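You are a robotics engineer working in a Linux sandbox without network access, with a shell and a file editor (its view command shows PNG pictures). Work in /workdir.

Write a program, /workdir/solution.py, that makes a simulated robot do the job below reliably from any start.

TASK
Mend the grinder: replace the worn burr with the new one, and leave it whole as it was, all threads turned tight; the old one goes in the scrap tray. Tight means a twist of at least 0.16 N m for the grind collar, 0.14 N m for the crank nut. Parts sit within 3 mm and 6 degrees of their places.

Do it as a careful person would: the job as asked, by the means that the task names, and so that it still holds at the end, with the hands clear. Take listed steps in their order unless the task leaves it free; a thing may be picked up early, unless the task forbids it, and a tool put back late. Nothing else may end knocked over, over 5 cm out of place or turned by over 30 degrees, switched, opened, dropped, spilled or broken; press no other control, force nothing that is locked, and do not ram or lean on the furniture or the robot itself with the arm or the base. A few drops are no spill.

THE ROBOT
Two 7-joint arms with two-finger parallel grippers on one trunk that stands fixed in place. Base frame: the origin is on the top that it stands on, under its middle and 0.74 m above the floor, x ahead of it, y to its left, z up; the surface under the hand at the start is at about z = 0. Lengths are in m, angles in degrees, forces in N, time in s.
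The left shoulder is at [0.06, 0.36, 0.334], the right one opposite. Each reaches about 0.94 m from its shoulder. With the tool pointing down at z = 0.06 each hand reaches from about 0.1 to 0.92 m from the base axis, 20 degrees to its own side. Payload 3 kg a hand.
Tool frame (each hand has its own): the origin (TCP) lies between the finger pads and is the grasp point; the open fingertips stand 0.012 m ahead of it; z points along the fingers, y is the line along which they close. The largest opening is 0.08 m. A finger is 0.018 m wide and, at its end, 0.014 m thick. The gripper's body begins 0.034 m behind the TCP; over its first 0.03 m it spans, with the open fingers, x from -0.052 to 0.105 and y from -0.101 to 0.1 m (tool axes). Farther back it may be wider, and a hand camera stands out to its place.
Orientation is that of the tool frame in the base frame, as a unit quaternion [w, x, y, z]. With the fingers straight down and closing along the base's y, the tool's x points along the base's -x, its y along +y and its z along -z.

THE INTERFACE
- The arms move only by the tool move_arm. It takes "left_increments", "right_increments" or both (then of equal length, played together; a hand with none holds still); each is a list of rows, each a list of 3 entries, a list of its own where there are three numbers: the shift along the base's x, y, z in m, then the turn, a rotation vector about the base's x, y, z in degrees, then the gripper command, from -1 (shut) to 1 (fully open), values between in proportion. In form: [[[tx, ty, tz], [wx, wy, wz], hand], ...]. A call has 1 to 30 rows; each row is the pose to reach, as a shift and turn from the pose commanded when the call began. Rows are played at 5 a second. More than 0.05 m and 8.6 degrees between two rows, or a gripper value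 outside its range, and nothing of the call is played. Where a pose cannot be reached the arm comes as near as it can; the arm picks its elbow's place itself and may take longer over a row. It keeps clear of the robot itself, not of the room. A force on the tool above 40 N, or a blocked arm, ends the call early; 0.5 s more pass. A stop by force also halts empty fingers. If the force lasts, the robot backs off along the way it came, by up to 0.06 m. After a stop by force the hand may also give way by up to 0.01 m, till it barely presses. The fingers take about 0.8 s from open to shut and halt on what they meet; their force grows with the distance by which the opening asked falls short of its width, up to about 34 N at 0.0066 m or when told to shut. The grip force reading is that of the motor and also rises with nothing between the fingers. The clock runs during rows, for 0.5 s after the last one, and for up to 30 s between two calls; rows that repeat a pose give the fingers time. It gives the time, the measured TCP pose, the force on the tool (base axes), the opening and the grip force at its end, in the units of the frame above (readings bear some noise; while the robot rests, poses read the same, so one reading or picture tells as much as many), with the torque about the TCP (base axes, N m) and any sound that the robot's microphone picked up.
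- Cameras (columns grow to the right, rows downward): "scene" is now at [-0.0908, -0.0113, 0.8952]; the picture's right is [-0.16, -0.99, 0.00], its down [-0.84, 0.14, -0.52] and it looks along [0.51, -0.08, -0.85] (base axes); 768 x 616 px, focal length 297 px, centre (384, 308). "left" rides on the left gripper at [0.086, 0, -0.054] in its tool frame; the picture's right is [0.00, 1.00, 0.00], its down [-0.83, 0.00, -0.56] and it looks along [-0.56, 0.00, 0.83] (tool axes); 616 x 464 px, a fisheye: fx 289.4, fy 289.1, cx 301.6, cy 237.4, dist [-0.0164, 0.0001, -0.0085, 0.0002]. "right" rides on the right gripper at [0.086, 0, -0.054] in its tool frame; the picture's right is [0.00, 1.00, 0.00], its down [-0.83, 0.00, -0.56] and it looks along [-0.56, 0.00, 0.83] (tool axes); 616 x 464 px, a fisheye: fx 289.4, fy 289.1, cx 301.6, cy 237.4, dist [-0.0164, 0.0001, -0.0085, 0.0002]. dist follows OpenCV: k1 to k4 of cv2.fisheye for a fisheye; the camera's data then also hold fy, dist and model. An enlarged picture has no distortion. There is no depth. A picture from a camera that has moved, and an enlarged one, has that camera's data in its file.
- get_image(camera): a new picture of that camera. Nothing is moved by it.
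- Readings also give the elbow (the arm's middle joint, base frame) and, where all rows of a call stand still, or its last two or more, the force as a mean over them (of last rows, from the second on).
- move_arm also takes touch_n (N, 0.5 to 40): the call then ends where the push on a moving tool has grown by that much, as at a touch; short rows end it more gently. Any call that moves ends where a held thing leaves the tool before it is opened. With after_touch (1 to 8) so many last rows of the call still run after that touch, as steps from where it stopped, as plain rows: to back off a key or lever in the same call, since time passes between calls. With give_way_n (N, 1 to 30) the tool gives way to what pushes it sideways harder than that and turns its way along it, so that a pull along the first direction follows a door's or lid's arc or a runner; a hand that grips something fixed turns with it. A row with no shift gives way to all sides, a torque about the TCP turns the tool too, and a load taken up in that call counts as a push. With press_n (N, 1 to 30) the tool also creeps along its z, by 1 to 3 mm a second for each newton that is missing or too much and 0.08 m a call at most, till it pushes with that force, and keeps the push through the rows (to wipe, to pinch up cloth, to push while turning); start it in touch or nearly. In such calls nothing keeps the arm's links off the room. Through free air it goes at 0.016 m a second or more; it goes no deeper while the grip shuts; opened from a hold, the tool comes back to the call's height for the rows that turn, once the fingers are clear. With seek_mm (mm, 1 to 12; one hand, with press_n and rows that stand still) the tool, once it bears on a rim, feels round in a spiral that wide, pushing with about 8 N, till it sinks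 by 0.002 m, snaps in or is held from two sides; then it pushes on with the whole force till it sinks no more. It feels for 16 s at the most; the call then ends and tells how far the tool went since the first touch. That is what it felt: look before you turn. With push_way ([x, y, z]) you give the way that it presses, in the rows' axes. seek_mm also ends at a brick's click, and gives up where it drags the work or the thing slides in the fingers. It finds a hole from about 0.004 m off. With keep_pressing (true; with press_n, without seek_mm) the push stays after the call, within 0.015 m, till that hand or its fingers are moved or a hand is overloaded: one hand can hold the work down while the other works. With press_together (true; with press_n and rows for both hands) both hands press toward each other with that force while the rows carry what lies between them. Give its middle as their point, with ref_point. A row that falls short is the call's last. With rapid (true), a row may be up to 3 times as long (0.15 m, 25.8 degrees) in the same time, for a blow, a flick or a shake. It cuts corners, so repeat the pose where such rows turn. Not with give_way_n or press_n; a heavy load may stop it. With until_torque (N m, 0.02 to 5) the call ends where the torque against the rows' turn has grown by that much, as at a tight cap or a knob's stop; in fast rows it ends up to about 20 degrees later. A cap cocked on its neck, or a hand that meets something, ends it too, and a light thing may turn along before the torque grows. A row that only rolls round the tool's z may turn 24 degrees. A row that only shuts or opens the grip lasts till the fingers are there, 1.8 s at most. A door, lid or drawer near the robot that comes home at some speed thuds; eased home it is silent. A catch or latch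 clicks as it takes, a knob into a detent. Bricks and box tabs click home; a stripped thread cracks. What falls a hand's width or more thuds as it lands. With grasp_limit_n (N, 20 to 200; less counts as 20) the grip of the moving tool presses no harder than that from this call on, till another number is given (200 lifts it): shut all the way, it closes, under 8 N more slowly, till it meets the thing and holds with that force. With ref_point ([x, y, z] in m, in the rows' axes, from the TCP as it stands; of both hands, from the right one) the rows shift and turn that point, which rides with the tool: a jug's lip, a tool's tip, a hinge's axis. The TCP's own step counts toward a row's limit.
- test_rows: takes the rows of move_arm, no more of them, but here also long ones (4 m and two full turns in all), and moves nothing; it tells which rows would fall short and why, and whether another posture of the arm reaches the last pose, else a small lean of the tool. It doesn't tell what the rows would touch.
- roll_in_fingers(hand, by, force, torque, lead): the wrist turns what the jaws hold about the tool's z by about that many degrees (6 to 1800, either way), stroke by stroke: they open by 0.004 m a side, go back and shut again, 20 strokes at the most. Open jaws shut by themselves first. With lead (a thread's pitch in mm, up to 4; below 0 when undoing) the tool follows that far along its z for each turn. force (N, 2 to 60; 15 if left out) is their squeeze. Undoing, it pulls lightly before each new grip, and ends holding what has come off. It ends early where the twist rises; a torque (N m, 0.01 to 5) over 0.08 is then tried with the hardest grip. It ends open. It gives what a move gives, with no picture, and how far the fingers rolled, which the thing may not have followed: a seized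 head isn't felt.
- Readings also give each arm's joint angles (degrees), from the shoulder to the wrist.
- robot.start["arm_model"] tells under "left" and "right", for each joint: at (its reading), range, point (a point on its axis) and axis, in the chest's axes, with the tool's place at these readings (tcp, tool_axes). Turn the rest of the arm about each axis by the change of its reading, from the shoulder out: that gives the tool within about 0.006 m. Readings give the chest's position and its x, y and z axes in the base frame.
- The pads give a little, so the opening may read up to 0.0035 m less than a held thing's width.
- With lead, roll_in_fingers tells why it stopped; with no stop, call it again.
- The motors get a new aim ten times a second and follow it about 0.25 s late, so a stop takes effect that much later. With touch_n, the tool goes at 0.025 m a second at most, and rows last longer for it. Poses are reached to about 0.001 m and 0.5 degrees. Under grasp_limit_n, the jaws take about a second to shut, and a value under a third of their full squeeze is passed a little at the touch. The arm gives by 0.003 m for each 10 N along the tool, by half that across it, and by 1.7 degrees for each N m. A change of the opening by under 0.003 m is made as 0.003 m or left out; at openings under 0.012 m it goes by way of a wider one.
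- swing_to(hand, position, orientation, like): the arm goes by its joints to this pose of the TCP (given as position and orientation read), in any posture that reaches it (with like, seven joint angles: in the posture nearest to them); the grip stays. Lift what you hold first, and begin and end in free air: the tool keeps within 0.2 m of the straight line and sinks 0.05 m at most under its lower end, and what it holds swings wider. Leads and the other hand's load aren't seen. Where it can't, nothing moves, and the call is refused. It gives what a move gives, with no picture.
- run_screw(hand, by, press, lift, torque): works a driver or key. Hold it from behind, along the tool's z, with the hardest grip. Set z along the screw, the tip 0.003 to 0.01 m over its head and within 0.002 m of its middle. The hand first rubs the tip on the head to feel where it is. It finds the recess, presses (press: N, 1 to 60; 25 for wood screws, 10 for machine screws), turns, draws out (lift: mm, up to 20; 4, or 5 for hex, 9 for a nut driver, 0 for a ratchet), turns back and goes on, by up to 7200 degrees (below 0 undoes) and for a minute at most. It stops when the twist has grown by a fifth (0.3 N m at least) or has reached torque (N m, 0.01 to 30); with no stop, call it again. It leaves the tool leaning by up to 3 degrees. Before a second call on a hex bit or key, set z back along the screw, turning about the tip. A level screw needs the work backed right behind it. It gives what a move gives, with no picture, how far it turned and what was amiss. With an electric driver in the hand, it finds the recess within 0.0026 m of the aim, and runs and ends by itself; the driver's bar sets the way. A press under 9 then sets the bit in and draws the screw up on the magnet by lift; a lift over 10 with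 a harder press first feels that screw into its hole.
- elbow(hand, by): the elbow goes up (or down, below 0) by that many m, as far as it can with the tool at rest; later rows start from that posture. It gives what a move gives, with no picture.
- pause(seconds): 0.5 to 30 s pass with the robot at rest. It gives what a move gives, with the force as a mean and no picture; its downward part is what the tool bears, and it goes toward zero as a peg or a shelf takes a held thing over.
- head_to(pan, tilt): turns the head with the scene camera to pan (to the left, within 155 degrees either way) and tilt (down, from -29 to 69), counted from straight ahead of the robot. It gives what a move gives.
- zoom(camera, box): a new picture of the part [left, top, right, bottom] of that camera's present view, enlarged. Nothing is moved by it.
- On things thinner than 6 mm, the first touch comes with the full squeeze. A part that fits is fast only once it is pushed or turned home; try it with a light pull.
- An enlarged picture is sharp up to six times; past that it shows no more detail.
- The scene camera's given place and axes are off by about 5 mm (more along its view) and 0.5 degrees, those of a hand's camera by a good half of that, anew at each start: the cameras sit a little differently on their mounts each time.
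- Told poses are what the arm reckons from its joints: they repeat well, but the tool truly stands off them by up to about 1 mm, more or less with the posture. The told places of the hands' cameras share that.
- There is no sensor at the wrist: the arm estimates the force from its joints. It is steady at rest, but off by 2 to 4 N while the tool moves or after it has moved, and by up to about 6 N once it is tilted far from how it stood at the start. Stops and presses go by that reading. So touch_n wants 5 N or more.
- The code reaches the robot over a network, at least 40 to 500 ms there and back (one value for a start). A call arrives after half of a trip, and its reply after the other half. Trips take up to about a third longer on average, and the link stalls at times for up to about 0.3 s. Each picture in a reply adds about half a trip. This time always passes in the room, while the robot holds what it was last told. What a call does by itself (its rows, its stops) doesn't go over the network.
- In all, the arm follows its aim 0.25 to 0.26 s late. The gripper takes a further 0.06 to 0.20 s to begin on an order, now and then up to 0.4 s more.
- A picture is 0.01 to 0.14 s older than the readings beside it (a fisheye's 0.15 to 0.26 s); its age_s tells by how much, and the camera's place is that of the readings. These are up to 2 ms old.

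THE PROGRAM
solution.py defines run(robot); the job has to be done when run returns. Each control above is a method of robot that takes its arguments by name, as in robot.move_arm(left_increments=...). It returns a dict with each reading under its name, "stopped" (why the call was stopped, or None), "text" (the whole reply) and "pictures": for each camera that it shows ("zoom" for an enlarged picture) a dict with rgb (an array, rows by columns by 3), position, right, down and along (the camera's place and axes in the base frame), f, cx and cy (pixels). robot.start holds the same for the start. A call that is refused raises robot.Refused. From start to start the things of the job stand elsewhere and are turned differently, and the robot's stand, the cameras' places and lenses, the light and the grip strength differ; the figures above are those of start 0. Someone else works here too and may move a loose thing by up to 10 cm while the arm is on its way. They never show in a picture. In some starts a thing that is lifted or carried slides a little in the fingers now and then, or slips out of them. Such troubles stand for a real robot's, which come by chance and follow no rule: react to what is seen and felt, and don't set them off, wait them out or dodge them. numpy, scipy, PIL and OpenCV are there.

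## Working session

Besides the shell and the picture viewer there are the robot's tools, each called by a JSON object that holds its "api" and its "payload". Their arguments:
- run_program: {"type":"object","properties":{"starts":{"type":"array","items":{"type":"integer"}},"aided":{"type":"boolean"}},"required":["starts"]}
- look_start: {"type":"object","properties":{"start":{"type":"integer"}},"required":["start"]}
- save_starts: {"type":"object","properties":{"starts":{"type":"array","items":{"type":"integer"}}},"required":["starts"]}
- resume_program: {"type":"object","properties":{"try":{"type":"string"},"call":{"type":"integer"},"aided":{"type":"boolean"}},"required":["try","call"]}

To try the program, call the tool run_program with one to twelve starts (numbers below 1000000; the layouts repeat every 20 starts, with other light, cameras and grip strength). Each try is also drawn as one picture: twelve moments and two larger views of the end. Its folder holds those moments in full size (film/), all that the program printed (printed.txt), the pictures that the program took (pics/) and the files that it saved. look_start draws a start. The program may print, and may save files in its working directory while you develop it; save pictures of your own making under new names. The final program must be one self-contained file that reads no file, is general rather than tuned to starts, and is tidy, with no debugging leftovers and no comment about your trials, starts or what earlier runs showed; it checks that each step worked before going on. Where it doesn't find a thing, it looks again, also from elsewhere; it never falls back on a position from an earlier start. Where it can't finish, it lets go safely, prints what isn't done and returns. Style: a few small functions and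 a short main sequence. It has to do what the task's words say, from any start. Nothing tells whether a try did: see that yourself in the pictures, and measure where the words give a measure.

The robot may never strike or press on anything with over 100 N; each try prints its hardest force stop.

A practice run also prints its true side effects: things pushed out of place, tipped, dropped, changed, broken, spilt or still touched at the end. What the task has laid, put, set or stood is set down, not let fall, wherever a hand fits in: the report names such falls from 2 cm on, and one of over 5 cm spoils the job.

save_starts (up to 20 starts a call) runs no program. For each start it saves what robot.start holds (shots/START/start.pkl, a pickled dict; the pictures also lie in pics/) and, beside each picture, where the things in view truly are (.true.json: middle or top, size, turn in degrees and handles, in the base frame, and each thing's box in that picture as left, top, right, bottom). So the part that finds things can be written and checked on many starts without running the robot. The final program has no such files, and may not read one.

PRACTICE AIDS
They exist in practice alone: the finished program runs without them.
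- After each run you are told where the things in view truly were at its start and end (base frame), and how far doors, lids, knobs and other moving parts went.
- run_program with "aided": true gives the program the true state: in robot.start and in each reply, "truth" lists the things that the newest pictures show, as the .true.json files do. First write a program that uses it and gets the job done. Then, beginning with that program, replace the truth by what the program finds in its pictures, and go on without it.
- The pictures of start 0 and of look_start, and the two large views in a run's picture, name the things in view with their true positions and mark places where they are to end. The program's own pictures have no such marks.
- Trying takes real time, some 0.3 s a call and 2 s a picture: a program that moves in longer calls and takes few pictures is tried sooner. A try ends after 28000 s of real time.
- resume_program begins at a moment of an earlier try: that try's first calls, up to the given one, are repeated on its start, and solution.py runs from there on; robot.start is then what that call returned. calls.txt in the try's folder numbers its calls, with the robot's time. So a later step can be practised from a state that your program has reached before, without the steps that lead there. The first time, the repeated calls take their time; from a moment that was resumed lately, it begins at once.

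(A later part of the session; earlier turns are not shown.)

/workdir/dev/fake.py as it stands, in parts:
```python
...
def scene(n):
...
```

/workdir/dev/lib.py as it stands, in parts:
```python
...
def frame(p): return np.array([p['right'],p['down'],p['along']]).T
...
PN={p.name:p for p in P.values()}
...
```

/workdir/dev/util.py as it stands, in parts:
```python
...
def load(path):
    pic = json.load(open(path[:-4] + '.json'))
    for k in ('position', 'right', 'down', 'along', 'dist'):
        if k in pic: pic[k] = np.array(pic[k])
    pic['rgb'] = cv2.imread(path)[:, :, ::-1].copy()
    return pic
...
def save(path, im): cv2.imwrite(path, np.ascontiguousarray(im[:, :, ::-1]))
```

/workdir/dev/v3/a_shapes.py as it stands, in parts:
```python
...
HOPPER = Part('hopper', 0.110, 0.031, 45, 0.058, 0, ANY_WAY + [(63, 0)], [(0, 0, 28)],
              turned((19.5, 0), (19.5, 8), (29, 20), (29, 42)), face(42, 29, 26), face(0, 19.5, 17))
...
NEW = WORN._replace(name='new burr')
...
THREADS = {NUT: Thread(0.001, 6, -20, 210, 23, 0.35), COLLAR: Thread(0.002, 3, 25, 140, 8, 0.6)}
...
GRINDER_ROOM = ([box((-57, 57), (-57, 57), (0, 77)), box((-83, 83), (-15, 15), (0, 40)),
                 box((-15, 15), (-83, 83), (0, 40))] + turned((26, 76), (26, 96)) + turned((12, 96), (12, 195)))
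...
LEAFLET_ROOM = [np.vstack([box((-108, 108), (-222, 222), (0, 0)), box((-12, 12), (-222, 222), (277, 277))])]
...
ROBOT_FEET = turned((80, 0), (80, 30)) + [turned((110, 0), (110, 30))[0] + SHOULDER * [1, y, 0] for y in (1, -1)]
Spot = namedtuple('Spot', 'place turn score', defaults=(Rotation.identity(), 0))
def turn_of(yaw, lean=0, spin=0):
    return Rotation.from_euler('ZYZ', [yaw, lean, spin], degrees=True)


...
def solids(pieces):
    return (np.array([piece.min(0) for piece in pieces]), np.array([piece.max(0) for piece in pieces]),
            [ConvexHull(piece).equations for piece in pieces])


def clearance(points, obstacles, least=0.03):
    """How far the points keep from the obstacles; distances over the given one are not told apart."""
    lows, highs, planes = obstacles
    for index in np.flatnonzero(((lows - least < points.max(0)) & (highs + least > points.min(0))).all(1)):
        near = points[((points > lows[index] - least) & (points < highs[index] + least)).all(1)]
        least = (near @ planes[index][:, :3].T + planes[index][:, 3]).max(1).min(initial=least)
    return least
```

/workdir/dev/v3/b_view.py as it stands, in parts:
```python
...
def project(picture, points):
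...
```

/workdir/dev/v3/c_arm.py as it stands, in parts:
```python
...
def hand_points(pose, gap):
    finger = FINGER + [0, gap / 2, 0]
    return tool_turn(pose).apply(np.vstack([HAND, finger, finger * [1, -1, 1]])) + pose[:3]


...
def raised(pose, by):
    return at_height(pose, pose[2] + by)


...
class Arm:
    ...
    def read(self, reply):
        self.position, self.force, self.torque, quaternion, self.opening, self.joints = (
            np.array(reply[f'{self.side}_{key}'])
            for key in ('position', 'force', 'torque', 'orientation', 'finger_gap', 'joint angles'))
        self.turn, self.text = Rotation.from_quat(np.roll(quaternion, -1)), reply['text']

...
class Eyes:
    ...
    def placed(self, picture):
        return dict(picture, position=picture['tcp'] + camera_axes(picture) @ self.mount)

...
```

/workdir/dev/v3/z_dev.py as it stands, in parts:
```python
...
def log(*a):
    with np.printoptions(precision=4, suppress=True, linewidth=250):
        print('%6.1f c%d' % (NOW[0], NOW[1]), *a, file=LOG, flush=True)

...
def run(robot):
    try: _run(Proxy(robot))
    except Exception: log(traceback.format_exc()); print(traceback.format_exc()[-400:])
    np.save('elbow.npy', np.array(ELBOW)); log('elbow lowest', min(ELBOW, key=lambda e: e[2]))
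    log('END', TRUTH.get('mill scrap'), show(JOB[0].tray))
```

```bash
cd /workdir && grep -n -v "pic " runs/025_start72/log.txt | grep -A45 ">> remove grinding ring" | head -90 | cut -c1-260; echo; tail -8 runs/025_start72/log.txt | cut -c1-260
```

```text
70: 442.5 c210 >> remove grinding ring
71: 442.5 c210 >> grasp grinding ring
72: 455.3 c216      move {'touch_n': 10}  [] [ 0.4193 -0.0502  0.1113] [-1.1  1.2  1.6] Tz 0.19 gap 0.0622
73: 460.7 c219 >> park 
74: 460.7 c219    landing  -> (0.035 45) [0.0s] 
75: 460.7 c220    choose 0.062 0.025 -> [0.4057, -0.2838, 0.035, 112.4326, 45.0] [1.5s] 
76: 474.1 c227      move {'touch_n': 6} stopped in row 6 (right hand): the force on the tool changed by as much as  [] [ 0.4061 -0.2836  0.0478] [-1.   2.2  1.2] Tz -0.1 gap 0.0158
77: 475.5 c228      move {'touch_n': 6} stopped in row 3 (right hand): the force on the tool changed by as much as  [] [ 0.4058 -0.2836  0.0477] [-1.2  1.4  2.1] Tz 0.03 gap 0.0158
78: 475.5 c228 !! park  the grinding ring has slipped [ 0.4058 -0.2836  0.0477] [112.4326  45.    ]
79: 475.5 c228 !! remove grinding ring the grinding ring has slipped [ 0.4058 -0.2836  0.0477] [112.4326  45.    ]
80: 475.5 c228 >> free_hand 
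81: 480.1 c230 >> remove grinding ring
82: 480.1 c230 >> locate grinding ring
83: 480.1 c231    choose 0.08 0.02 -> [0.4, -0.3, 0.37, 40.0, 20.0] [0.1s] 
85: 489.8 c237    strays [[105.0, -578.0], [410.0, -280.0]]
88: 489.8 c239    recognise grinding ring [0.4105, -0.28, 0.0] -> Spot([ 406.7 -284.     0. ] ypr[0. 0. 0.] 0.78) [0.3s] TRUE [[0.407, -0.284, 0.015], -71.0, 0, [0.0, 0.03]]
91: 489.8 c241    recognise grinding ring [0.1049, -0.5779, 0.0] -> Spot([ 160.5 -554.9   21. ] ypr[144.  90. 130.] 0.19) [0.3s] TRUE [[0.407, -0.284, 0.015], -71.0, 0, [0.0, 0.03]]
92: 489.8 c242    choose 0.062 0.012 -> [0.4067, -0.284, 0.075, 60.0, 45.0] [0.0s] 
95: 501.3 c249    recognise grinding ring [0.4067, -0.284, 0.0] -> Spot([ 406.4 -283.6    0. ] ypr[0. 0. 0.] 0.66) [0.2s] TRUE [[0.407, -0.284, 0.015], -71.0, 0, [0.0, 0.03]]
98: 501.3 c251    find grinding ring Spot([ 406.4 -283.6    0. ] ypr[0. 0. 0.] 0.66) 0.02 15 -> Spot([ 406.4 -283.5    0. ] ypr[0. 0. 0.] 0.67) [0.1s] TRUE [[0.407, -0.284, 0.015], -71.0, 0, [0.0, 0.03]]
99: 501.3 c251 >> scrap worn burr
100: 501.3 c251 >> grasp worn burr
101: 514.5 c257      move {'touch_n': 10}  [] [ 0.4196 -0.0504  0.1643] [-0.1  2.   1. ] Tz 0.23 gap 0.036
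102: 516.2 c258 !! grasp worn burr the worn burr is not between the fingers [ 0.4192 -0.0504  0.1644] [90. 45.]
103: 516.2 c258 !! scrap worn burr the worn burr is not between the fingers [ 0.4192 -0.0504  0.1644] [90. 45.]
104: 516.2 c258 >> free_hand 
105: 520.3 c260 >> scrap worn burr
106: 520.3 c260 >> grasp worn burr
107: 529.8 c266      move {'touch_n': 10}  [] [ 0.4198 -0.0498  0.164 ] [0.1 1.1 0.3] Tz 0.14 gap 0.0359
108: 531.5 c267 !! grasp worn burr the worn burr is not between the fingers [ 0.4191 -0.0497  0.1635] [90. 45.]
109: 531.5 c267 !! scrap worn burr the worn burr is not between the fingers [ 0.4191 -0.0497  0.1635] [90. 45.]
110: 531.5 c267 >> free_hand 
111: 535.6 c269 >> scrap worn burr
112: 535.6 c269 >> grasp worn burr
113: 544.1 c275      move {'touch_n': 10}  [] [ 0.4194 -0.0498  0.1639] [-1.2  1.4  0.4] Tz 0.32 gap 0.0359
114: 545.8 c276 !! grasp worn burr the worn burr is not between the fingers [ 0.4192 -0.0498  0.1642] [90. 45.]
115: 545.8 c276 !! scrap worn burr the worn burr is not between the fingers [ 0.4192 -0.0498  0.1642] [90. 45.]
116: 545.8 c276 >> free_hand 
117: 549.9 c278 >> scrap worn burr
118: 549.9 c278 >> grasp worn burr
119: 558.4 c284      move {'touch_n': 10}  [] [ 0.4195 -0.0498  0.1641] [-0.4  1.6  2.2] Tz 0.27 gap 0.0359
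120: 560.2 c285 !! grasp worn burr the worn burr is not between the fingers [ 0.419  -0.0498  0.1642] [90. 45.]
121: 560.2 c285 !! scrap worn burr the worn burr is not between the fingers [ 0.419  -0.0498  0.1642] [90. 45.]
122: 560.2 c285 >> free_hand 
123: 564.3 c287 >> scrap worn burr
124: 564.3 c287 >> grasp worn burr
125: 573.0 c293      move {'touch_n': 10}  [] [ 0.4194 -0.0498  0.1636] [0.  1.4 1.7] Tz 0.29 gap 0.0359
126: 574.7 c294 !! grasp worn burr the worn burr is not between the fingers [ 0.419  -0.05    0.1636] [90. 45.]
127: 574.7 c294 !! scrap worn burr the worn burr is not between the fingers [ 0.419  -0.05    0.1636] [90. 45.]
128: 574.7 c294 >> free_hand 
129: 578.8 c296 >> scrap worn burr
130: 578.8 c296 >> grasp worn burr
131: 587.3 c302      move {'touch_n': 10}  [] [ 0.4193 -0.0503  0.1638] [-0.3  1.6  1.4] Tz 0.32 gap 0.0359
132: 588.9 c303 !! grasp worn burr the worn burr is not between the fingers [ 0.419  -0.0503  0.164 ] [90. 45.]
133: 588.9 c303 !! scrap worn burr the worn burr is not between the fingers [ 0.419  -0.0503  0.164 ] [90. 45.]
134: 588.9 c303 >> free_hand 
135: 593.0 c305 >> scrap worn burr

 603.2 c312 !! scrap worn burr the worn burr is not between the fingers [ 0.4192 -0.0498  0.164 ] [90. 45.]
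 603.2 c312 >> withdraw 
 604.4 c313      move {} stopped in row 2 (right hand): the force on the tool passed its limit at 53 [] [ 0.4192 -0.0498  0.1641] [-1.3  1.6  0.4] Tz 0.28 gap 0.006
 604.4 c313 !! withdraw  stopped in row 2 (right hand): the force on the tool passed its limit at 53 N (the readings are from after the stop); the commanded pose is now the measured one [ 0.4192 -0.0498  0.1641] [89.6946 45.3028]
 604.4 c313 >> free_hand 
 608.5 c315 >> withdraw 
 610.5 c316 elbow lowest [0.2999, -0.1671, 0.442, 32.2, 57.3, 25.4, 85.0, -77.2, 69.2, -45.9]
 610.5 c316 END {'name': 'mill scrap', 'top': [0.368, 0.233, 0.004], 'size': [0.144, 0.114], 'yaw': -82.0} Spot([363.8 230.6   0. ] ypr[98.  0.  0.] 0.00)
```

```bash
cd /workdir && grep -v "pic " runs/025_start56/log.txt | head -30 | cut -c1-230; grep -v "pic " runs/025_start56/log.txt | grep -B2 -A6 ">> mount new" | head -20 | cut -c1-230; echo; grep -v "pic " runs/025_start64/log.txt | grep -A22 ">> mount hopper cover" | head -75 | cut -c1-230
```

```text
   0.0 c0 >> survey 
   9.7 c6    read_scene  -> (0.686 Spot([266.2   4.5   0. ] ypr[2. 0. 0.] 0.84) Spot([192.3 238.2   0. ] ypr[70.  0.  0.] 0.74) Spot([ 424.3 -326.7    0. ] ypr[4. 0. 0.] 0.42)) [2.7s] 
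  47.5 c46    calibrate [0.2708, -0.0019, 0.181] -> [0.2702, -0.0001, 0.181] [0.2s] 
  54.7 c52    find crank Spot([ 2.702e+02 -1.000e-01  1.680e+02] ypr[0. 0. 0.] 0.00) 0.003 180 -> Spot([270.5  -0.3 168. ] ypr[-90.5   0.    0. ] 0.52) [0.7s] TRUE [[0.27, -0.038, 0.188], -90.0, 3, [0.164, 0.213]]
  54.7 c52 >> locate new burr
  54.7 c53    choose 0.08 0.02 -> [0.25, 0.0, 0.37, 80.0, 20.0] [0.1s] 
  61.0 c60    strays [[-52.0, -292.0], [367.0, -48.0]]
  61.0 c62    recognise new burr [0.3665, -0.0483, 0.0] -> Spot([337.9 -52.6   0. ] ypr[0. 0. 0.] 0.38) [0.0s] TRUE [[0.339, -0.052, 0.052], -130.0, 0, [0.0, 0.104]]
  61.0 c64    recognise new burr [-0.0523, -0.2919, 0.0] -> Spot([ -19.1 -295.6    0. ] ypr[0. 0. 0.] 0.12) [0.1s] TRUE [[0.339, -0.052, 0.052], -130.0, 0, [0.0, 0.104]]
  61.0 c65    choose 0.036 0.012 -> [0.3516, -0.015, 0.184, 70.0, 45.0] [0.0s] 
  67.5 c72    find new burr Spot([337.9 -52.6   0. ] ypr[0. 0. 0.] 0.38) 0.02 30 -> Spot([338.4 -52.3   0. ] ypr[-9.5  0.   0. ] 0.43) [0.3s] TRUE [[0.339, -0.052, 0.052], -130.0, 0, [0.0, 0.104]]
  67.5 c72 >> remove crank nut
  67.5 c72 >> grasp crank nut
  75.6 c78      move {'touch_n': 10}  [] [0.2706 0.0002 0.197 ] [ 2.4 -0.3  2.4] Tz 0.18 gap 0.0437
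  77.0 c79 >> unscrew crank nut
 157.8 c102 >> park 
 157.8 c102    landing  -> (0.0155 0) [0.0s] 
 157.8 c103    choose 0.044 0.025 -> [0.4057, 0.1784, 0.0155, 77.2939, 0.0] [1.7s] 
 171.5 c110      move {'touch_n': 6} stopped in row 12 (right hand): the force on the tool changed by as much as [] [0.4058 0.1786 0.0162] [ 0.8 -0.7  1.3] Tz 0.06 gap 0.0242
 174.1 c112 >> remove crank
 174.1 c112 >> grasp crank
 181.9 c118      move {'touch_n': 10}  [] [ 0.2695 -0.      0.1841] [0.8 1.4 1.8] Tz 0.09 gap 0.0441
 185.4 c121 >> park 
 185.4 c121    landing  -> (0.0165 45) [0.0s] 
 185.4 c122    choose 0.0435 0.025 -> [0.4533, 0.0324, 0.0165, 84.9343, 45.0] [1.7s] 
 196.7 c129      move {'touch_n': 6} stopped in row 13 (right hand): the force on the tool changed by as much as [] [0.4532 0.0322 0.0157] [2.2 0.6 1.8] Tz 0.0 gap 0.023
 198.9 c131 >> remove hopper cover
 198.9 c131 >> grasp hopper cover
 207.5 c137      move {'touch_n': 10}  [] [0.2697 0.0001 0.1687] [0.5 1.  3. ] Tz 0.26 gap 0.0772
 211.7 c140 >> park 
 445.0 c256    choose 0.036 0.012 -> [0.1993, 0.2328, 0.153, 10.0, 45.0] [0.0s] 
 448.2 c262    find worn burr Spot([199.3 232.8   4. ] ypr[-170.5    0.   174.8] 0.00) 0.02 30 -> Spot([198.5 232.7   4. ] ypr[-169.     0.   176.3] 0.49) [0.4s] TRUE [[0.199, 0.233, 0.056], -169.0, 0, [0.004, 0.108]]
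 448.2 c262 >> mount new burr
 448.2 c262 >> locate new burr
 448.2 c263    choose 0.036 0.012 -> [0.3521, -0.0147, 0.184, 70.0, 45.0] [0.0s] 
 454.4 c270    find new burr Spot([338.4 -52.3   0. ] ypr[-9.5  0.   0. ] 0.43) 0.02 30 -> Spot([338.5 -52.4   0. ] ypr[-10.5   0.    0. ] 0.49) [0.3s] TRUE [[0.339, -0.052, 0.052], -130.0, 0, [0.0, 0.104]]
 454.4 c270 >> grasp new burr
 454.4 c270 !! choose 0.036 0.012 the hand cannot get there [ 0.3518 -0.0147  0.1839] [70. 45.]
 454.4 c270 !! grasp new burr the hand cannot get there [ 0.3518 -0.0147  0.1839] [70. 45.]
 454.4 c270 !! mount new burr the hand cannot get there [ 0.3518 -0.0147  0.1839] [70. 45.]
 454.4 c270 >> free_hand 
 458.1 c271 >> mount new burr
 458.1 c271 >> locate new burr
 458.1 c272    choose 0.036 0.012 -> [0.3522, -0.0148, 0.184, 70.0, 45.0] [0.0s] 
 461.3 c278    recognise new burr [0.3385, -0.0524, 0.0] -> Spot([339.2 -52.4   0. ] ypr[0. 0. 0.] 0.38) [0.3s] TRUE [[0.339, -0.052, 0.052], -130.0, 0, [0.0, 0.104]]
 461.3 c280    find new burr Spot([339.2 -52.4   0. ] ypr[0. 0. 0.] 0.38) 0.02 30 -> Spot([338.6 -52.3   0. ] ypr[-11.5   0.    0. ] 0.49) [0.3s] TRUE [[0.339, -0.052, 0.052], -130.0, 0, [0.0, 0.104]]
 461.3 c280 >> grasp new burr
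 461.3 c280 !! choose 0.036 0.012 the hand cannot get there [ 0.3527 -0.0148  0.1844] [70. 45.]
--
 461.3 c280 !! mount new burr the hand cannot get there [ 0.3527 -0.0148  0.1844] [70. 45.]

 793.2 c427 >> mount hopper cover
 793.2 c427 >> locate hopper cover
 793.2 c428    choose 0.077 0.012 -> [0.1438, 0.0811, 0.063, 40.0, 45.0] [0.0s] 
 799.9 c435    find hopper cover Spot([143.8  81.1   0. ] ypr[-140.8    0.  -158.9] 0.00) 0.02 15 -> Spot([144.4  80.9   0. ] ypr[-140.8    0.  -158.9] 1.02) [0.1s] TRUE [[0.145, 0.081, 0.01], -141.0, 0, [0.0, 0.019]]
 799.9 c435 >> grasp hopper cover
 799.9 c436    choose 0.077 0.012 -> [0.1444, 0.0809, 0.0235, 40.0, 45.0] [0.1s] 
 807.3 c441      move {'touch_n': 10}  [] [0.1439 0.0819 0.0234] [-1.3  1.6  2.4] Tz 0.17 gap 0.0776
 816.7 c448 >> insert hopper cover
 820.2 c449      move {'touch_n': 6} stopped in row 2 (right hand): the force on the tool changed by as much as  [] [0.3704 0.0503 0.1747] [0.2 1.2 4.3] Tz 0.18 gap 0.0552
 823.4 c452      move {'touch_n': 6} stopped in row 1 (right hand): the force on the tool changed by as much as  [] [0.3703 0.0503 0.1746] [-0.5  2.6  3.5] Tz 0.27 gap 0.0552
 829.4 c453      move {'press_n': 8, 'seek_mm': 4, 'push_way': [0, 0, -1]} stopped in row 4 (right hand): it sank and bears again, or is held from two ['the right tool went since the first touch: [-0.0001, -0.0015, -0.0001]'] [0.3
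 830.6 c454      move {'touch_n': 6} stopped in row 1 (right hand): the force on the tool changed by as much as  [] [0.3702 0.0489 0.1745] [-0.7  1.1  2.8] Tz 0.26 gap 0.0552
 835.4 c455      move {'press_n': 8, 'seek_mm': 4, 'push_way': [0, 0, -1]} stopped in row 4 (right hand): it sank and bears again, or is held from two ['the right tool went since the first touch: [0.0003, 0.0018, -0.0002]'] [0.370
 836.5 c456      move {'touch_n': 6} stopped in row 1 (right hand): the force on the tool changed by as much as  [] [0.3704 0.0508 0.1744] [0.  1.9 3.2] Tz 0.01 gap 0.0552
 836.5 c456 !! insert hopper cover the hopper cover does not go in [0.3704 0.0508 0.1744] [90.5109 45.2271]
 836.5 c456 !! mount hopper cover the hopper cover does not go in [0.3704 0.0508 0.1744] [90.5109 45.2271]
 836.5 c456 >> free_hand 
 841.7 c459 >> park 
 841.7 c459    landing  -> (0.0235 45) [0.0s] 
 841.7 c460    choose 0.077 0.025 -> [0.3343, -0.2108, 0.0235, 48.5426, 45.0] [1.8s] 
 853.9 c467      move {'touch_n': 6} stopped in row 9 (right hand): the force on the tool changed by as much as  [] [ 0.3347 -0.211   0.0292] [-0.8  1.5  4. ] Tz 0.16 gap 0.0552
 855.1 c468      move {'touch_n': 6} stopped in row 2 (right hand): the force on the tool changed by as much as  [] [ 0.3347 -0.2111  0.0291] [-1.4  1.7  2.4] Tz 0.18 gap 0.0552
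 857.8 c470 >> mount hopper cover
 857.8 c470 >> locate hopper cover
 857.8 c471    choose 0.077 0.012 -> [0.3349, -0.2109, 0.063, 50.0, 45.0] [0.0s] 
 862.5 c477    recognise hopper cover [0.3349, -0.2109, 0.0] -> Spot([ 334.6 -211.6    0. ] ypr[0. 0. 0.] 0.91) [0.3s] TRUE [[0.334, -0.211, 0.01], -132.0, 0, [0.0, 0.019]]
 862.5 c479    find hopper cover Spot([ 334.6 -211.6    0. ] ypr[0. 0. 0.] 0.91) 0.02 15 -> Spot([ 334.3 -211.3    0. ] ypr[0. 0. 0.] 0.99) [0.0s] TRUE [[0.334, -0.211, 0.01], -132.0, 0, [0.0, 0.019]]
 862.5 c479 >> grasp hopper cover
 862.5 c480    choose 0.077 0.012 -> [0.3343, -0.2113, 0.0235, 50.0, 45.0] [0.1s] 
 870.2 c485      move {'touch_n': 10}  [] [ 0.3354 -0.2109  0.0233] [-0.3  2.2  1.9] Tz 0.19 gap 0.0772
 879.3 c492 >> insert hopper cover
 882.8 c493      move {'touch_n': 6} stopped in row 2 (right hand): the force on the tool changed by as much as  [] [0.3702 0.0508 0.1711] [0.7 0.8 3.1] Tz -0.01 gap 0.0556
 886.0 c496      move {'touch_n': 6} stopped in row 1 (right hand): the force on the tool changed by as much as  [] [0.3704 0.0511 0.1709] [-0.6  0.2  1.6] Tz 0.1 gap 0.0556
 892.0 c497      move {'press_n': 8, 'seek_mm': 4, 'push_way': [0, 0, -1]} stopped in row 4 (right hand): it sank and bears again, or is held from two ['the right tool went since the first touch: [-0.0002, -0.0014, 0.0]'] [0.3701 
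 893.2 c498      move {'touch_n': 6} stopped in row 1 (right hand): the force on the tool changed by as much as  [] [0.3701 0.0497 0.1709] [-0.5  0.   2.4] Tz -0.11 gap 0.0556
 898.0 c499      move {'press_n': 8, 'seek_mm': 4, 'push_way': [0, 0, -1]} stopped in row 4 (right hand): it sank and bears again, or is held from two ['the right tool went since the first touch: [0.0002, 0.0015, -0.0001]'] [0.370
 899.1 c500      move {'touch_n': 6} stopped in row 1 (right hand): the force on the tool changed by as much as  [] [0.3704 0.0517 0.1709] [-1.7  0.4  3.8] Tz 0.14 gap 0.0556
 899.1 c500 !! insert hopper cover the hopper cover does not go in [0.3704 0.0517 0.1709] [90.6918 45.1523]
 899.1 c500 !! mount hopper cover the hopper cover does not go in [0.3704 0.0517 0.1709] [90.6918 45.1523]
 899.1 c500 >> free_hand 
 904.3 c503 >> park 
 904.3 c503    landing  -> (0.0235 45) [0.0s] 
 904.3 c504    choose 0.077 0.025 -> [0.3343, -0.2108, 0.0235, 48.5426, 45.0] [1.9s] 
 917.0 c511      move {'touch_n': 6} stopped in row 11 (right hand): the force on the tool changed by as much as [] [ 0.3345 -0.2102  0.0256] [-0.5  1.6  2.2] Tz 0.07 gap 0.0556
 918.1 c512      move {'touch_n': 6} stopped in row 2 (right hand): the force on the tool changed by as much as  [] [ 0.3345 -0.2101  0.0256] [0.1 1.5 1.2] Tz 0.04 gap 0.0556
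 920.5 c514 >> mount hopper cover
 920.5 c514 >> locate hopper cover
 920.5 c515    choose 0.077 0.012 -> [0.3337, -0.2112, 0.063, 50.0, 45.0] [0.0s] 
 925.3 c521    recognise hopper cover [0.3337, -0.2112, 0.0] -> Spot([ 334.  -211.1    0. ] ypr[0. 0. 0.] 0.93) [0.3s] TRUE [[0.334, -0.211, 0.01], -132.0, 0, [0.0, 0.019]]
 925.3 c523    find hopper cover Spot([ 334.  -211.1    0. ] ypr[0. 0. 0.] 0.93) 0.02 15 -> Spot([ 334.  -210.8    0. ] ypr[0. 0. 0.] 0.98) [0.1s] TRUE [[0.334, -0.211, 0.01], -132.0, 0, [0.0, 0.019]]
 925.3 c523 >> grasp hopper cover
 925.3 c524    choose 0.077 0.012 -> [0.334, -0.2108, 0.0235, 50.0, 45.0] [0.1s] 
 933.2 c529      move {'touch_n': 10}  [] [ 0.3336 -0.2113  0.0237] [-0.9  1.7  1.1] Tz 0.24 gap 0.0768
 942.5 c536 >> insert hopper cover
 946.0 c537      move {'touch_n': 6} stopped in row 2 (right hand): the force on the tool changed by as much as  [] [0.3703 0.0499 0.1716] [-0.6  0.3  2.5] Tz 0.24 gap 0.0556
 949.2 c540      move {'touch_n': 6} stopped in row 1 (right hand): the force on the tool changed by as much as  [] [0.3702 0.0502 0.1715] [-1.3  0.7  3.9] Tz 0.18 gap 0.0556
 955.7 c541      move {'press_n': 8, 'seek_mm': 4, 'push_way': [0, 0, -1]} stopped in row 4 (right hand): it sank and bears again, or is held from two ['the right tool went since the first touch: [0.0, -0.0019, -0.0007]'] [0.3701 
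 956.9 c542      move {'touch_n': 6} stopped in row 1 (right hand): the force on the tool changed by as much as  [] [0.3701 0.0484 0.1707] [1.6 2.3 3.4] Tz 0.0 gap 0.0558
 961.8 c543      move {'press_n': 8, 'seek_mm': 4, 'push_way': [0, 0, -1]} stopped in row 4 (right hand): it sank and bears again, or is held from two ['the right tool went since the first touch: [-0.0001, 0.002, -0.0002]'] [0.370
 963.0 c544      move {'touch_n': 6} stopped in row 1 (right hand): the force on the tool changed by as much as  [] [0.3701 0.0505 0.1707] [-0.3 -0.1  2.6] Tz -0.01 gap 0.0556
 963.0 c544 !! insert hopper cover the hopper cover does not go in [0.3701 0.0505 0.1707] [92.0447 45.075 ]
 963.0 c544 !! mount hopper cover the hopper cover does not go in [0.3701 0.0505 0.1707] [92.0447 45.075 ]
 963.0 c544 >> free_hand 
 968.1 c547 >> park 
 968.1 c547    landing  -> (0.0235 45) [0.0s] 
 968.1 c548    choose 0.077 0.025 -> [0.3343, -0.2108, 0.0235, 48.5426, 45.0] [1.9s] 
 980.8 c555      move {'touch_n': 6} stopped in row 11 (right hand): the force on the tool changed by as much as [] [ 0.3346 -0.2111  0.0252] [-1.   1.5  2.1] Tz 0.04 gap 0.0558
 983.5 c557 >> mount hopper cover
 983.5 c557 >> locate hopper cover
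 983.5 c558    choose 0.077 0.012 -> [0.3346, -0.2104, 0.063, 50.0, 45.0] [0.0s] 
 988.4 c564    recognise hopper cover [0.3346, -0.2104, 0.0] -> Spot([ 334.7 -210.9    0. ] ypr[0. 0. 0.] 0.91) [0.3s] TRUE [[0.335, -0.211, 0.01], -130.0, 0, [0.0, 0.019]]
 988.4 c566    find hopper cover Spot([ 334.7 -210.9    0. ] ypr[0. 0. 0.] 0.91) 0.02 15 -> Spot([ 334.7 -210.8    0. ] ypr[0. 0. 0.] 0.99) [0.1s] TRUE [[0.335, -0.211, 0.01], -130.0, 0, [0.0, 0.019]]
 988.4 c566 >> grasp hopper cover
 988.4 c567    choose 0.077 0.012 -> [0.3347, -0.2108, 0.0235, 50.0, 45.0] [0.1s] 
 996.0 c572      move {'touch_n': 10}  [] [ 0.3347 -0.2108  0.0242] [-1.5  1.4  2.1] Tz 0.15 gap 0.0768
```

View /workdir/runs/025_start56/film.png

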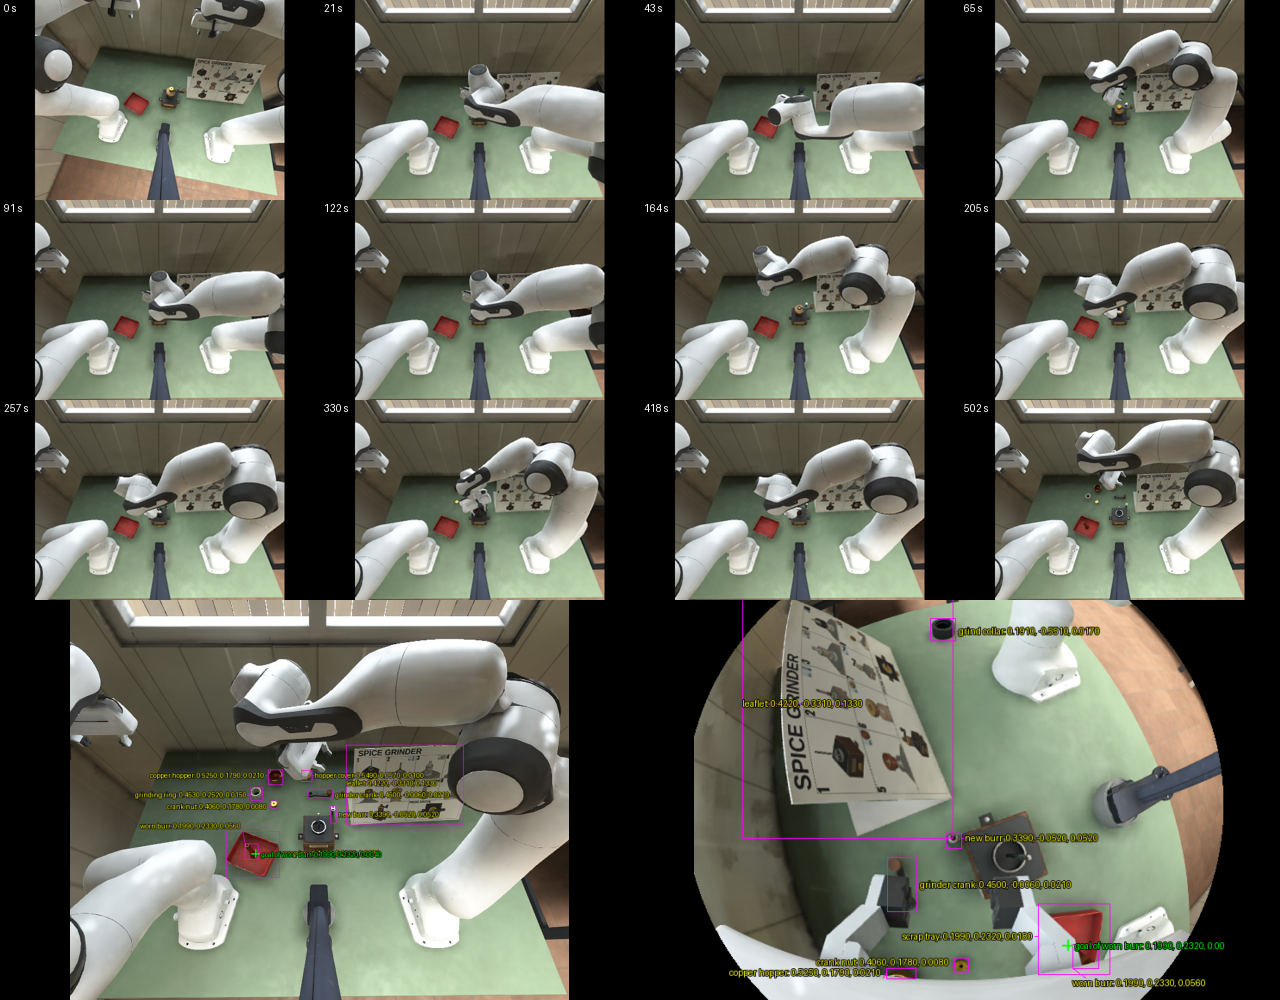

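```bash
cd /workdir && cat > dev/t23.py <<'E'
import glob,re,collections,numpy as np
from lib import *
D=collections.defaultdict(list)
for f in sorted(glob.glob('/workdir/runs/02[2456789]_*/log.txt')+glob.glob('/workdir/runs/03*/log.txt')):
    L=open(f).read().split('\n'); run=f.split('/')[-2]
    for i,l in enumerate(L):
        m=re.search(r'>> insert (.*)',l)
        if m:
            part=PN[m.group(1).strip()]; zs=[]
            for k in L[i+1:]:
                if '>>' in k or '!!' in k: break
                if 'touch_n' in k:
                    nums=re.findall(r'\[\s*([-\d. e]+)\]',k); zs.append(float(nums[0].split()[2])); gap=float(k.split('gap')[-1])
            home=part.seat+part.hold+(0.006 if part in THREADS else 0.001 if part is HOPPER else 0)
            D[part.name].append((run[-7:].strip('_start'),[round((z-home)*1000,1) for z in zs],round(gap*1000,1)))
for n,v in D.items():
    last=np.array([x[1][-1] for x in v]); print(n,len(v),'last: med %.1f'%np.median(last),'p10/90',np.percentile(last,[10,90]),'gap',np.percentile([x[2] for x in v],[0,10,50,90]))
    print('    ',[x for x in v if len(x[1])>1 or abs(x[1][-1])>1.5])
E
cd dev && python t23.py
```

```text
new burr 25 last: med -0.2 p10/90 [-0.46  0.3 ] gap [14.4 14.6 15.4 15.7]
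     [('52', [33.2, 9.9, -0.1], 14.7), ('54', [9.6, -0.2], 14.6), ('56', [10.4, 0.3], 15.6), ('62', [45.6, 0.3], 15.6), ('65', [112.2, -0.2], 15.6)]
grinding ring 24 last: med 0.0 p10/90 [-0.4  0.5] gap [40.4 40.5 40.8 41. ]
     [('40', [15.8, 15.4, -0.4], 40.8), ('55', [16.0, 0.0], 40.8), ('56', [16.4, 0.1], 41.3), ('60', [17.1, 0.6], 41.0), ('62', [17.0, 16.7, -0.2], 40.5), ('59', [15.9, -0.2], 41.0), ('64', [15.9, 16.3, -0.2], 40.6)]
grind collar 23 last: med 0.4 p10/90 [-0.4   1.08] gap [56.6  56.62 57.1  57.3 ]
     [('53', [2.2, -0.6], 57.0), ('54', [3.5, 0.9], 56.6), ('61', [2.0], 57.1), ('66', [4.0, 0.6], 57.0), ('70', [4.3, 4.0, 0.6], 56.6), ('71', [3.1, 1.0], 57.4)]
hopper 23 last: med 0.3 p10/90 [-0.36  0.76] gap [56.9  56.92 57.5  57.7 ]
     [('53', [5.8, 0.6], 57.0), ('57', [4.9, 0.8], 56.9), ('58', [4.8, 0.4], 57.5), ('63', [4.2, 0.2], 57.4), ('64', [5.2, 5.7, 0.5], 57.6)]
hopper cover 28 last: med 0.2 p10/90 [-0.1  2.4] gap [55.2 55.6 56.  56.4]
     [('53', [21.2, 0.2], 55.9), ('56', [4.5, 4.3, 3.7, 3.6], 55.8), ('64', [6.2, 6.1, 6.0, 5.9], 55.2), ('64', [2.6, 2.4, 2.4, 2.4], 55.6), ('64', [3.1, 3.0, 2.2, 2.2], 55.6), ('64', [3.2, 3.2, 2.5, 2.3], 55.6), ('66', [2.9, 2.8, 2.7, 2.4], 55.6)]
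crank 23 last: med -0.4 p10/90 [-0.8   0.16] gap [23.  23.  23.  23.2]
     [('40', [11.5, 11.0, -0.8], 23.2), ('43', [10.8, -1.1], 23.1), ('64', [11.7, 11.5, 10.3, 10.1], 23.2), ('64', [11.8, 11.2, -0.1], 23.2), ('67', [11.1, -0.5], 23.2), ('70', [11.4, -0.5], 23.0)]
crank nut 22 last: med -0.2 p10/90 [-1.08  1.52] gap [23.2  23.31 23.9  24.2 ]
     [('60', [1.6], 23.4), ('61', [2.6, -0.2], 24.1), ('62', [2.3, -1.6], 23.3), ('64', [1.6], 24.0), ('66', [1.7], 23.4)]
```

```bash
cd /workdir/dev && cat > t24.py <<'E'
from fake import *
job=scene(1036) if os.path.exists('/workdir/shots/1036') else scene(16)
print(job.axis,job.spots[NEW].place)
job.fixtures=ROBOT_FEET+placed(LEAFLET_ROOM,Spot(np.array([0.4283,-0.3313,0]),turn_of(4)))+placed(GRINDER_ROOM,Spot(job.axis,turn_of(2)))
job.spots={NEW:Spot(np.array([0.3385,-0.0524,0]))}
names={'leaflet':placed(LEAFLET_ROOM,Spot(np.array([0.4283,-0.3313,0]),turn_of(4))),'box':placed(GRINDER_ROOM[:3],Spot(job.axis,turn_of(2))),'post':placed(GRINDER_ROOM[3:],Spot(job.axis))}
for tilt in 45,20:
  for yaw in range(-60,130,10):
    pose=np.r_[0.3385,-0.0524,0.088,yaw,tilt]
    print(tilt,yaw,{n:[round(1000*min(clearance(f(raised(pose,b)),solids(p)) for b in np.arange(0,.26,.02))) for f in (lambda q:hand_points(q,0.036),forearm_points)] for n,p in names.items()})
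E
python t24.py
```

```text
[0.27 0.   0.  ] [ 0.34 -0.05  0.  ]
45 -60 {'leaflet': [-48, 3], 'box': [3, 30], 'post': [30, 30]}
45 -50 {'leaflet': [-49, -20], 'box': [3, 30], 'post': [30, 30]}
45 -40 {'leaflet': [-52, -27], 'box': [5, 30], 'post': [30, 30]}
45 -30 {'leaflet': [-46, -29], 'box': [9, 30], 'post': [30, 30]}
45 -20 {'leaflet': [-35, -17], 'box': [9, 30], 'post': [30, 30]}
45 -10 {'leaflet': [-48, -24], 'box': [5, 30], 'post': [30, 30]}
45 0 {'leaflet': [-44, -16], 'box': [3, 30], 'post': [30, 30]}
45 10 {'leaflet': [-35, -11], 'box': [3, 30], 'post': [25, 30]}
45 20 {'leaflet': [-31, 9], 'box': [-4, 30], 'post': [22, 30]}
45 30 {'leaflet': [-22, 19], 'box': [-4, 30], 'post': [21, 30]}
45 40 {'leaflet': [-10, 21], 'box': [-4, 30], 'post': [19, 30]}
45 50 {'leaflet': [3, 29], 'box': [-4, 30], 'post': [7, 30]}
45 60 {'leaflet': [18, 30], 'box': [-4, 30], 'post': [-7, 30]}
45 70 {'leaflet': [25, 30], 'box': [-4, 30], 'post': [-7, 30]}
45 80 {'leaflet': [23, 30], 'box': [-4, 30], 'post': [-6, 30]}
45 90 {'leaflet': [26, 30], 'box': [-1, 30], 'post': [-11, 30]}
45 100 {'leaflet': [28, 30], 'box': [2, 30], 'post': [-4, 30]}
45 110 {'leaflet': [28, 30], 'box': [4, 30], 'post': [-8, 30]}
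45 120 {'leaflet': [27, 30], 'box': [4, 30], 'post': [-10, 30]}
20 -60 {'leaflet': [-19, 30], 'box': [3, 30], 'post': [-1, 30]}
20 -50 {'leaflet': [-19, 29], 'box': [3, 30], 'post': [-8, 30]}
20 -40 {'leaflet': [-21, 20], 'box': [3, 30], 'post': [-6, 30]}
20 -30 {'leaflet': [-24, 14], 'box': [6, 30], 'post': [-6, 30]}
20 -20 {'leaflet': [-24, 8], 'box': [5, 30], 'post': [-8, 30]}
20 -10 {'leaflet': [-17, 4], 'box': [3, 30], 'post': [6, 30]}
20 0 {'leaflet': [-27, 3], 'box': [3, 30], 'post': [18, 30]}
20 10 {'leaflet': [-34, 3], 'box': [1, 30], 'post': [27, 30]}
20 20 {'leaflet': [-30, 6], 'box': [0, 30], 'post': [24, 30]}
20 30 {'leaflet': [-29, 10], 'box': [-3, 30], 'post': [17, 30]}
20 40 {'leaflet': [-22, 15], 'box': [-3, 30], 'post': [2, 30]}
20 50 {'leaflet': [-11, 22], 'box': [-3, 30], 'post': [-10, 30]}
20 60 {'leaflet': [2, 30], 'box': [-3, 30], 'post': [-11, 30]}
20 70 {'leaflet': [17, 30], 'box': [-3, 30], 'post': [-10, 30]}
20 80 {'leaflet': [11, 30], 'box': [-3, 30], 'post': [-4, 30]}
20 90 {'leaflet': [1, 30], 'box': [-3, 30], 'post': [-11, 30]}
20 100 {'leaflet': [-6, 30], 'box': [-3, 30], 'post': [-3, 30]}
20 110 {'leaflet': [-9, 30], 'box': [-1, 30], 'post': [-8, 30]}
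20 120 {'leaflet': [-7, 30], 'box': [2, 30], 'post': [-10, 30]}
```

```bash
cd /workdir && grep -v "pic " runs/024_start56/log.txt | grep -A8 ">> mount new" | head -12 | cut -c1-200; ls runs/025_start56/pics | tail -30 | tr '\n' ' '; cat dev/util.py | head -40; grep "pic " runs/025_start56/log.txt | grep get_image | cut -c1-90 | head -30
```

```text
 442.8 c238 >> mount new burr
 442.8 c238 >> locate new burr
 442.8 c239    choose 0.036 -> [0.3387, -0.052, 0.204, 70.0, 45.0] [0.0s] 
 450.2 c246    find new burr Spot([338.7 -52.    0. ] ypr[-11.   0.   0.] 0.42) 0.02 30 -> Spot([338.6 -52.1   0. ] ypr[-10.5   0.    0. ] 0.43) [0.3s] TRUE [[0.339, -0.052, 0.052], -130.0, 0, [0.0, 0
 450.2 c247    choose 0.036 -> [0.3386, -0.0521, 0.085, 170.0, 5.0] [0.3s] 
 450.2 c247 >> close_on new burr [0.3386, -0.0521, 0.085, 170.0, 5.0]
 461.7 c253      move {'touch_n': 10}  [] [ 0.339  -0.0521  0.0853] [-0.1  0.3  1. ] Tz 0.04 gap 0.0359
 464.1 c255 >> park 
 464.1 c255    landing  -> (0.085 5) [0.0s] 
340_zoom.json 340_zoom.png 341_right.json 341_right.png 342_zoom.json 342_zoom.png 349_right.json 349_right.png 350_zoom.json 350_zoom.png 351_right.json 351_right.png 352_zoom.json 352_zoom.png 360_right.json 360_right.png 361_zoom.json 361_zoom.png 362_right.json 362_right.png 363_zoom.json 363_zoom.png 370_right.json 370_right.png 371_zoom.json 371_zoom.png 372_right.json 372_right.png 373_zoom.json 373_zoom.png import json, numpy as np, cv2, glob, sys
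def load(path):
    pic = json.load(open(path[:-4] + '.json'))
    for k in ('position', 'right', 'down', 'along', 'dist'):
        if k in pic: pic[k] = np.array(pic[k])
    pic['rgb'] = cv2.imread(path)[:, :, ::-1].copy()
    return pic
def proj(pic, P):
    d = np.asarray(P, float) - pic['position']
    x, y, z = d @ pic['right'], d @ pic['down'], d @ pic['along']
    if pic.get('model') == 'fisheye':
        r = np.hypot(x, y) + 1e-12; th = np.arctan2(r, z); k = pic['dist']
        t = th * (1 + k[0]*th**2 + k[1]*th**4 + k[2]*th**6 + k[3]*th**8)
        return np.stack([pic['cx'] + pic['f']*t*x/r, pic['cy'] + pic['fy']*t*y/r], -1)
    return np.stack([pic['cx'] + pic['f']*x/z, pic['cy'] + pic['f']*y/z], -1)
def ortho(pic, origin, ex, ey, xr, yr, ppm, grid=0.01):
    """resample the picture on the plane origin + a ex + b ey (b grows upward in the output)"""
    a = np.arange(xr[0], xr[1], 1/ppm); b = np.arange(yr[1], yr[0], -1/ppm)
    A, B = np.meshgrid(a, b)
    P = np.array(origin) + A[..., None]*np.array(ex) + B[..., None]*np.array(ey)
    uv = proj(pic, P).astype(np.float32)
    im = cv2.remap(pic['rgb'], uv[..., 0], uv[..., 1], cv2.INTER_CUBIC)
    if grid:
        ov = im.copy()
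        for g in np.arange(np.ceil(xr[0]/grid), xr[1]/grid):
            u = int(round((g*grid - xr[0])*ppm)); cv2.line(ov, (u, 0), (u, im.shape[0]), (0, 255, 255) if g else (255, 0, 0), 1)
        for g in np.arange(np.ceil(yr[0]/grid), yr[1]/grid):
            v = int(round((yr[1] - g*grid)*ppm)); cv2.line(ov, (0, v), (im.shape[1], v), (0, 255, 255) if g else (255, 0, 0), 1)
        im = cv2.addWeighted(im, 0.7, ov, 0.3, 0)
        for g in np.arange(np.ceil(xr[0]/grid), xr[1]/grid):
            cv2.putText(im, '%d' % round(g*grid*1000), (int((g*grid - xr[0])*ppm)-8, 12), 0, 0.35, (255, 255, 0), 1)
        for g in np.arange(np.ceil(yr[0]/grid), yr[1]/grid):
            cv2.putText(im, '%d' % round(g*grid*1000), (2, int((yr[1] - g*grid)*ppm)+4), 0, 0.35, (255, 255, 0), 1)
    return im
def save(path, im): cv2.imwrite(path, np.ascontiguousarray(im[:, :, ::-1]))
   9.7 c6      pic 1 get_image tcp [ 0.331  -0.4996  0.4495] mount [ 0.     -0.0411 -0.093
  20.6 c12      pic 2 get_image tcp [0.2656 0.0041 0.2399] mount [ 0.     -0.0411 -0.093 ]
  26.3 c19      pic 4 get_image tcp [ 0.2709 -0.0009  0.2503] mount [ 0.     -0.0411 -0.09
  31.4 c25      pic 6 get_image tcp [ 0.2704 -0.0022  0.2494] mount [ 0.     -0.0411 -0.09
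  36.6 c32      pic 8 get_image tcp [ 0.2705 -0.0018  0.2598] mount [ 0.     -0.0411 -0.09
  42.6 c39      pic 10 get_image tcp [ 0.2708 -0.0019  0.2401] mount [ 0.     -0.0411 -0.0
  47.5 c45      pic 12 get_image tcp [ 0.271  -0.0015  0.2398] mount [ 0.     -0.0411 -0.0
  54.7 c52      pic 14 get_image tcp [ 0.2704 -0.0004  0.2453] mount [ 0.0013 -0.0421 -0.0
  61.0 c59      pic 15 get_image tcp [ 0.2498 -0.0001  0.3699] mount [ 0.0013 -0.0421 -0.0
  61.0 c61      pic 17 get_image tcp [ 0.2498 -0.0001  0.3699] mount [ 0.0013 -0.0421 -0.0
  61.0 c63      pic 19 get_image tcp [ 0.2498 -0.0001  0.3699] mount [ 0.0013 -0.0421 -0.0
  67.5 c71      pic 21 get_image tcp [ 0.3513 -0.0147  0.1843] mount [ 0.0013 -0.0421 -0.0
 433.9 c244      pic 23 get_image tcp [0.1963 0.2334 0.22  ] mount [ 0.0013 -0.0421 -0.094
 448.2 c261      pic 25 get_image tcp [0.1994 0.2328 0.1535] mount [ 0.0013 -0.0421 -0.094
 454.4 c269      pic 27 get_image tcp [ 0.3518 -0.0147  0.1839] mount [ 0.0013 -0.0421 -0.
 461.3 c277      pic 29 get_image tcp [ 0.3527 -0.0148  0.1844] mount [ 0.0013 -0.0421 -0.
 461.3 c279      pic 31 get_image tcp [ 0.3527 -0.0148  0.1844] mount [ 0.0013 -0.0421 -0.
 468.8 c287      pic 33 get_image tcp [ 0.3516 -0.0149  0.1843] mount [ 0.0013 -0.0421 -0.
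 468.8 c289      pic 35 get_image tcp [ 0.3516 -0.0149  0.1843] mount [ 0.0013 -0.0421 -0.
 476.3 c297      pic 37 get_image tcp [ 0.3517 -0.0148  0.1845] mount [ 0.0013 -0.0421 -0.
 476.3 c299      pic 39 get_image tcp [ 0.3517 -0.0148  0.1845] mount [ 0.0013 -0.0421 -0.
 483.9 c307      pic 41 get_image tcp [ 0.3516 -0.0147  0.1846] mount [ 0.0013 -0.0421 -0.
 483.9 c309      pic 43 get_image tcp [ 0.3516 -0.0147  0.1846] mount [ 0.0013 -0.0421 -0.
 491.4 c317      pic 45 get_image tcp [ 0.3526 -0.0146  0.1846] mount [ 0.0013 -0.0421 -0.
 491.4 c319      pic 47 get_image tcp [ 0.3526 -0.0146  0.1846] mount [ 0.0013 -0.0421 -0.
 498.9 c327      pic 49 get_image tcp [ 0.3518 -0.0145  0.1844] mount [ 0.0013 -0.0421 -0.
 498.9 c329      pic 51 get_image tcp [ 0.3518 -0.0145  0.1844] mount [ 0.0013 -0.0421 -0.
```

```bash
cd /workdir/dev && cat > t25.py <<'E'
from lib import *
run='/workdir/runs/025_start56'
files=sorted((f for f in glob.glob(run+'/pics/*.png') if not os.path.basename(f).startswith('000')),key=lambda p:int(os.path.basename(p).split('_')[0]))
ims=[]
for n,tcp in (23,[0.1963,0.2334,0.22]),(27,[0.3518,-0.0147,0.1839]):
    p=load(files[n-1]); p['position']=np.array(tcp)+frame(p)@np.array([0.0013,-0.0421,-0.094])
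    c=project(p,np.array([[0.27,0,0.06]]))[0]; h=60 if n==23 else 110; k=640/(2*h)
    M=np.array([[k,0,-(c[0]-h)*k],[0,k,-(c[1]-h)*k]])
    im=cv2.warpAffine(p['rgb'],M,(640,640),flags=cv2.INTER_CUBIC)
    im=np.uint8(255*(im/255)**0.6)
    for z,col in (0.0,(255,0,0)),(0.070,(0,255,255)),:
        pts=np.array([[-1,-1],[1,-1],[1,1],[-1,1],[-1,-1]])*0.055
        P3=np.vstack([np.linspace([*a,z],[*b,z],10) for a,b in zip(pts,pts[1:])])+[0.27,0,0]
        uv=project(p,P3)*k+M[:,2]
        cv2.polylines(im,[np.int32(uv*16)],False,col,1,cv2.LINE_AA,4)
    ims.append(im)
save('/workdir/dev/out.png',np.hstack(ims))
E
python t25.py && echo ok
```

```text
ok
```

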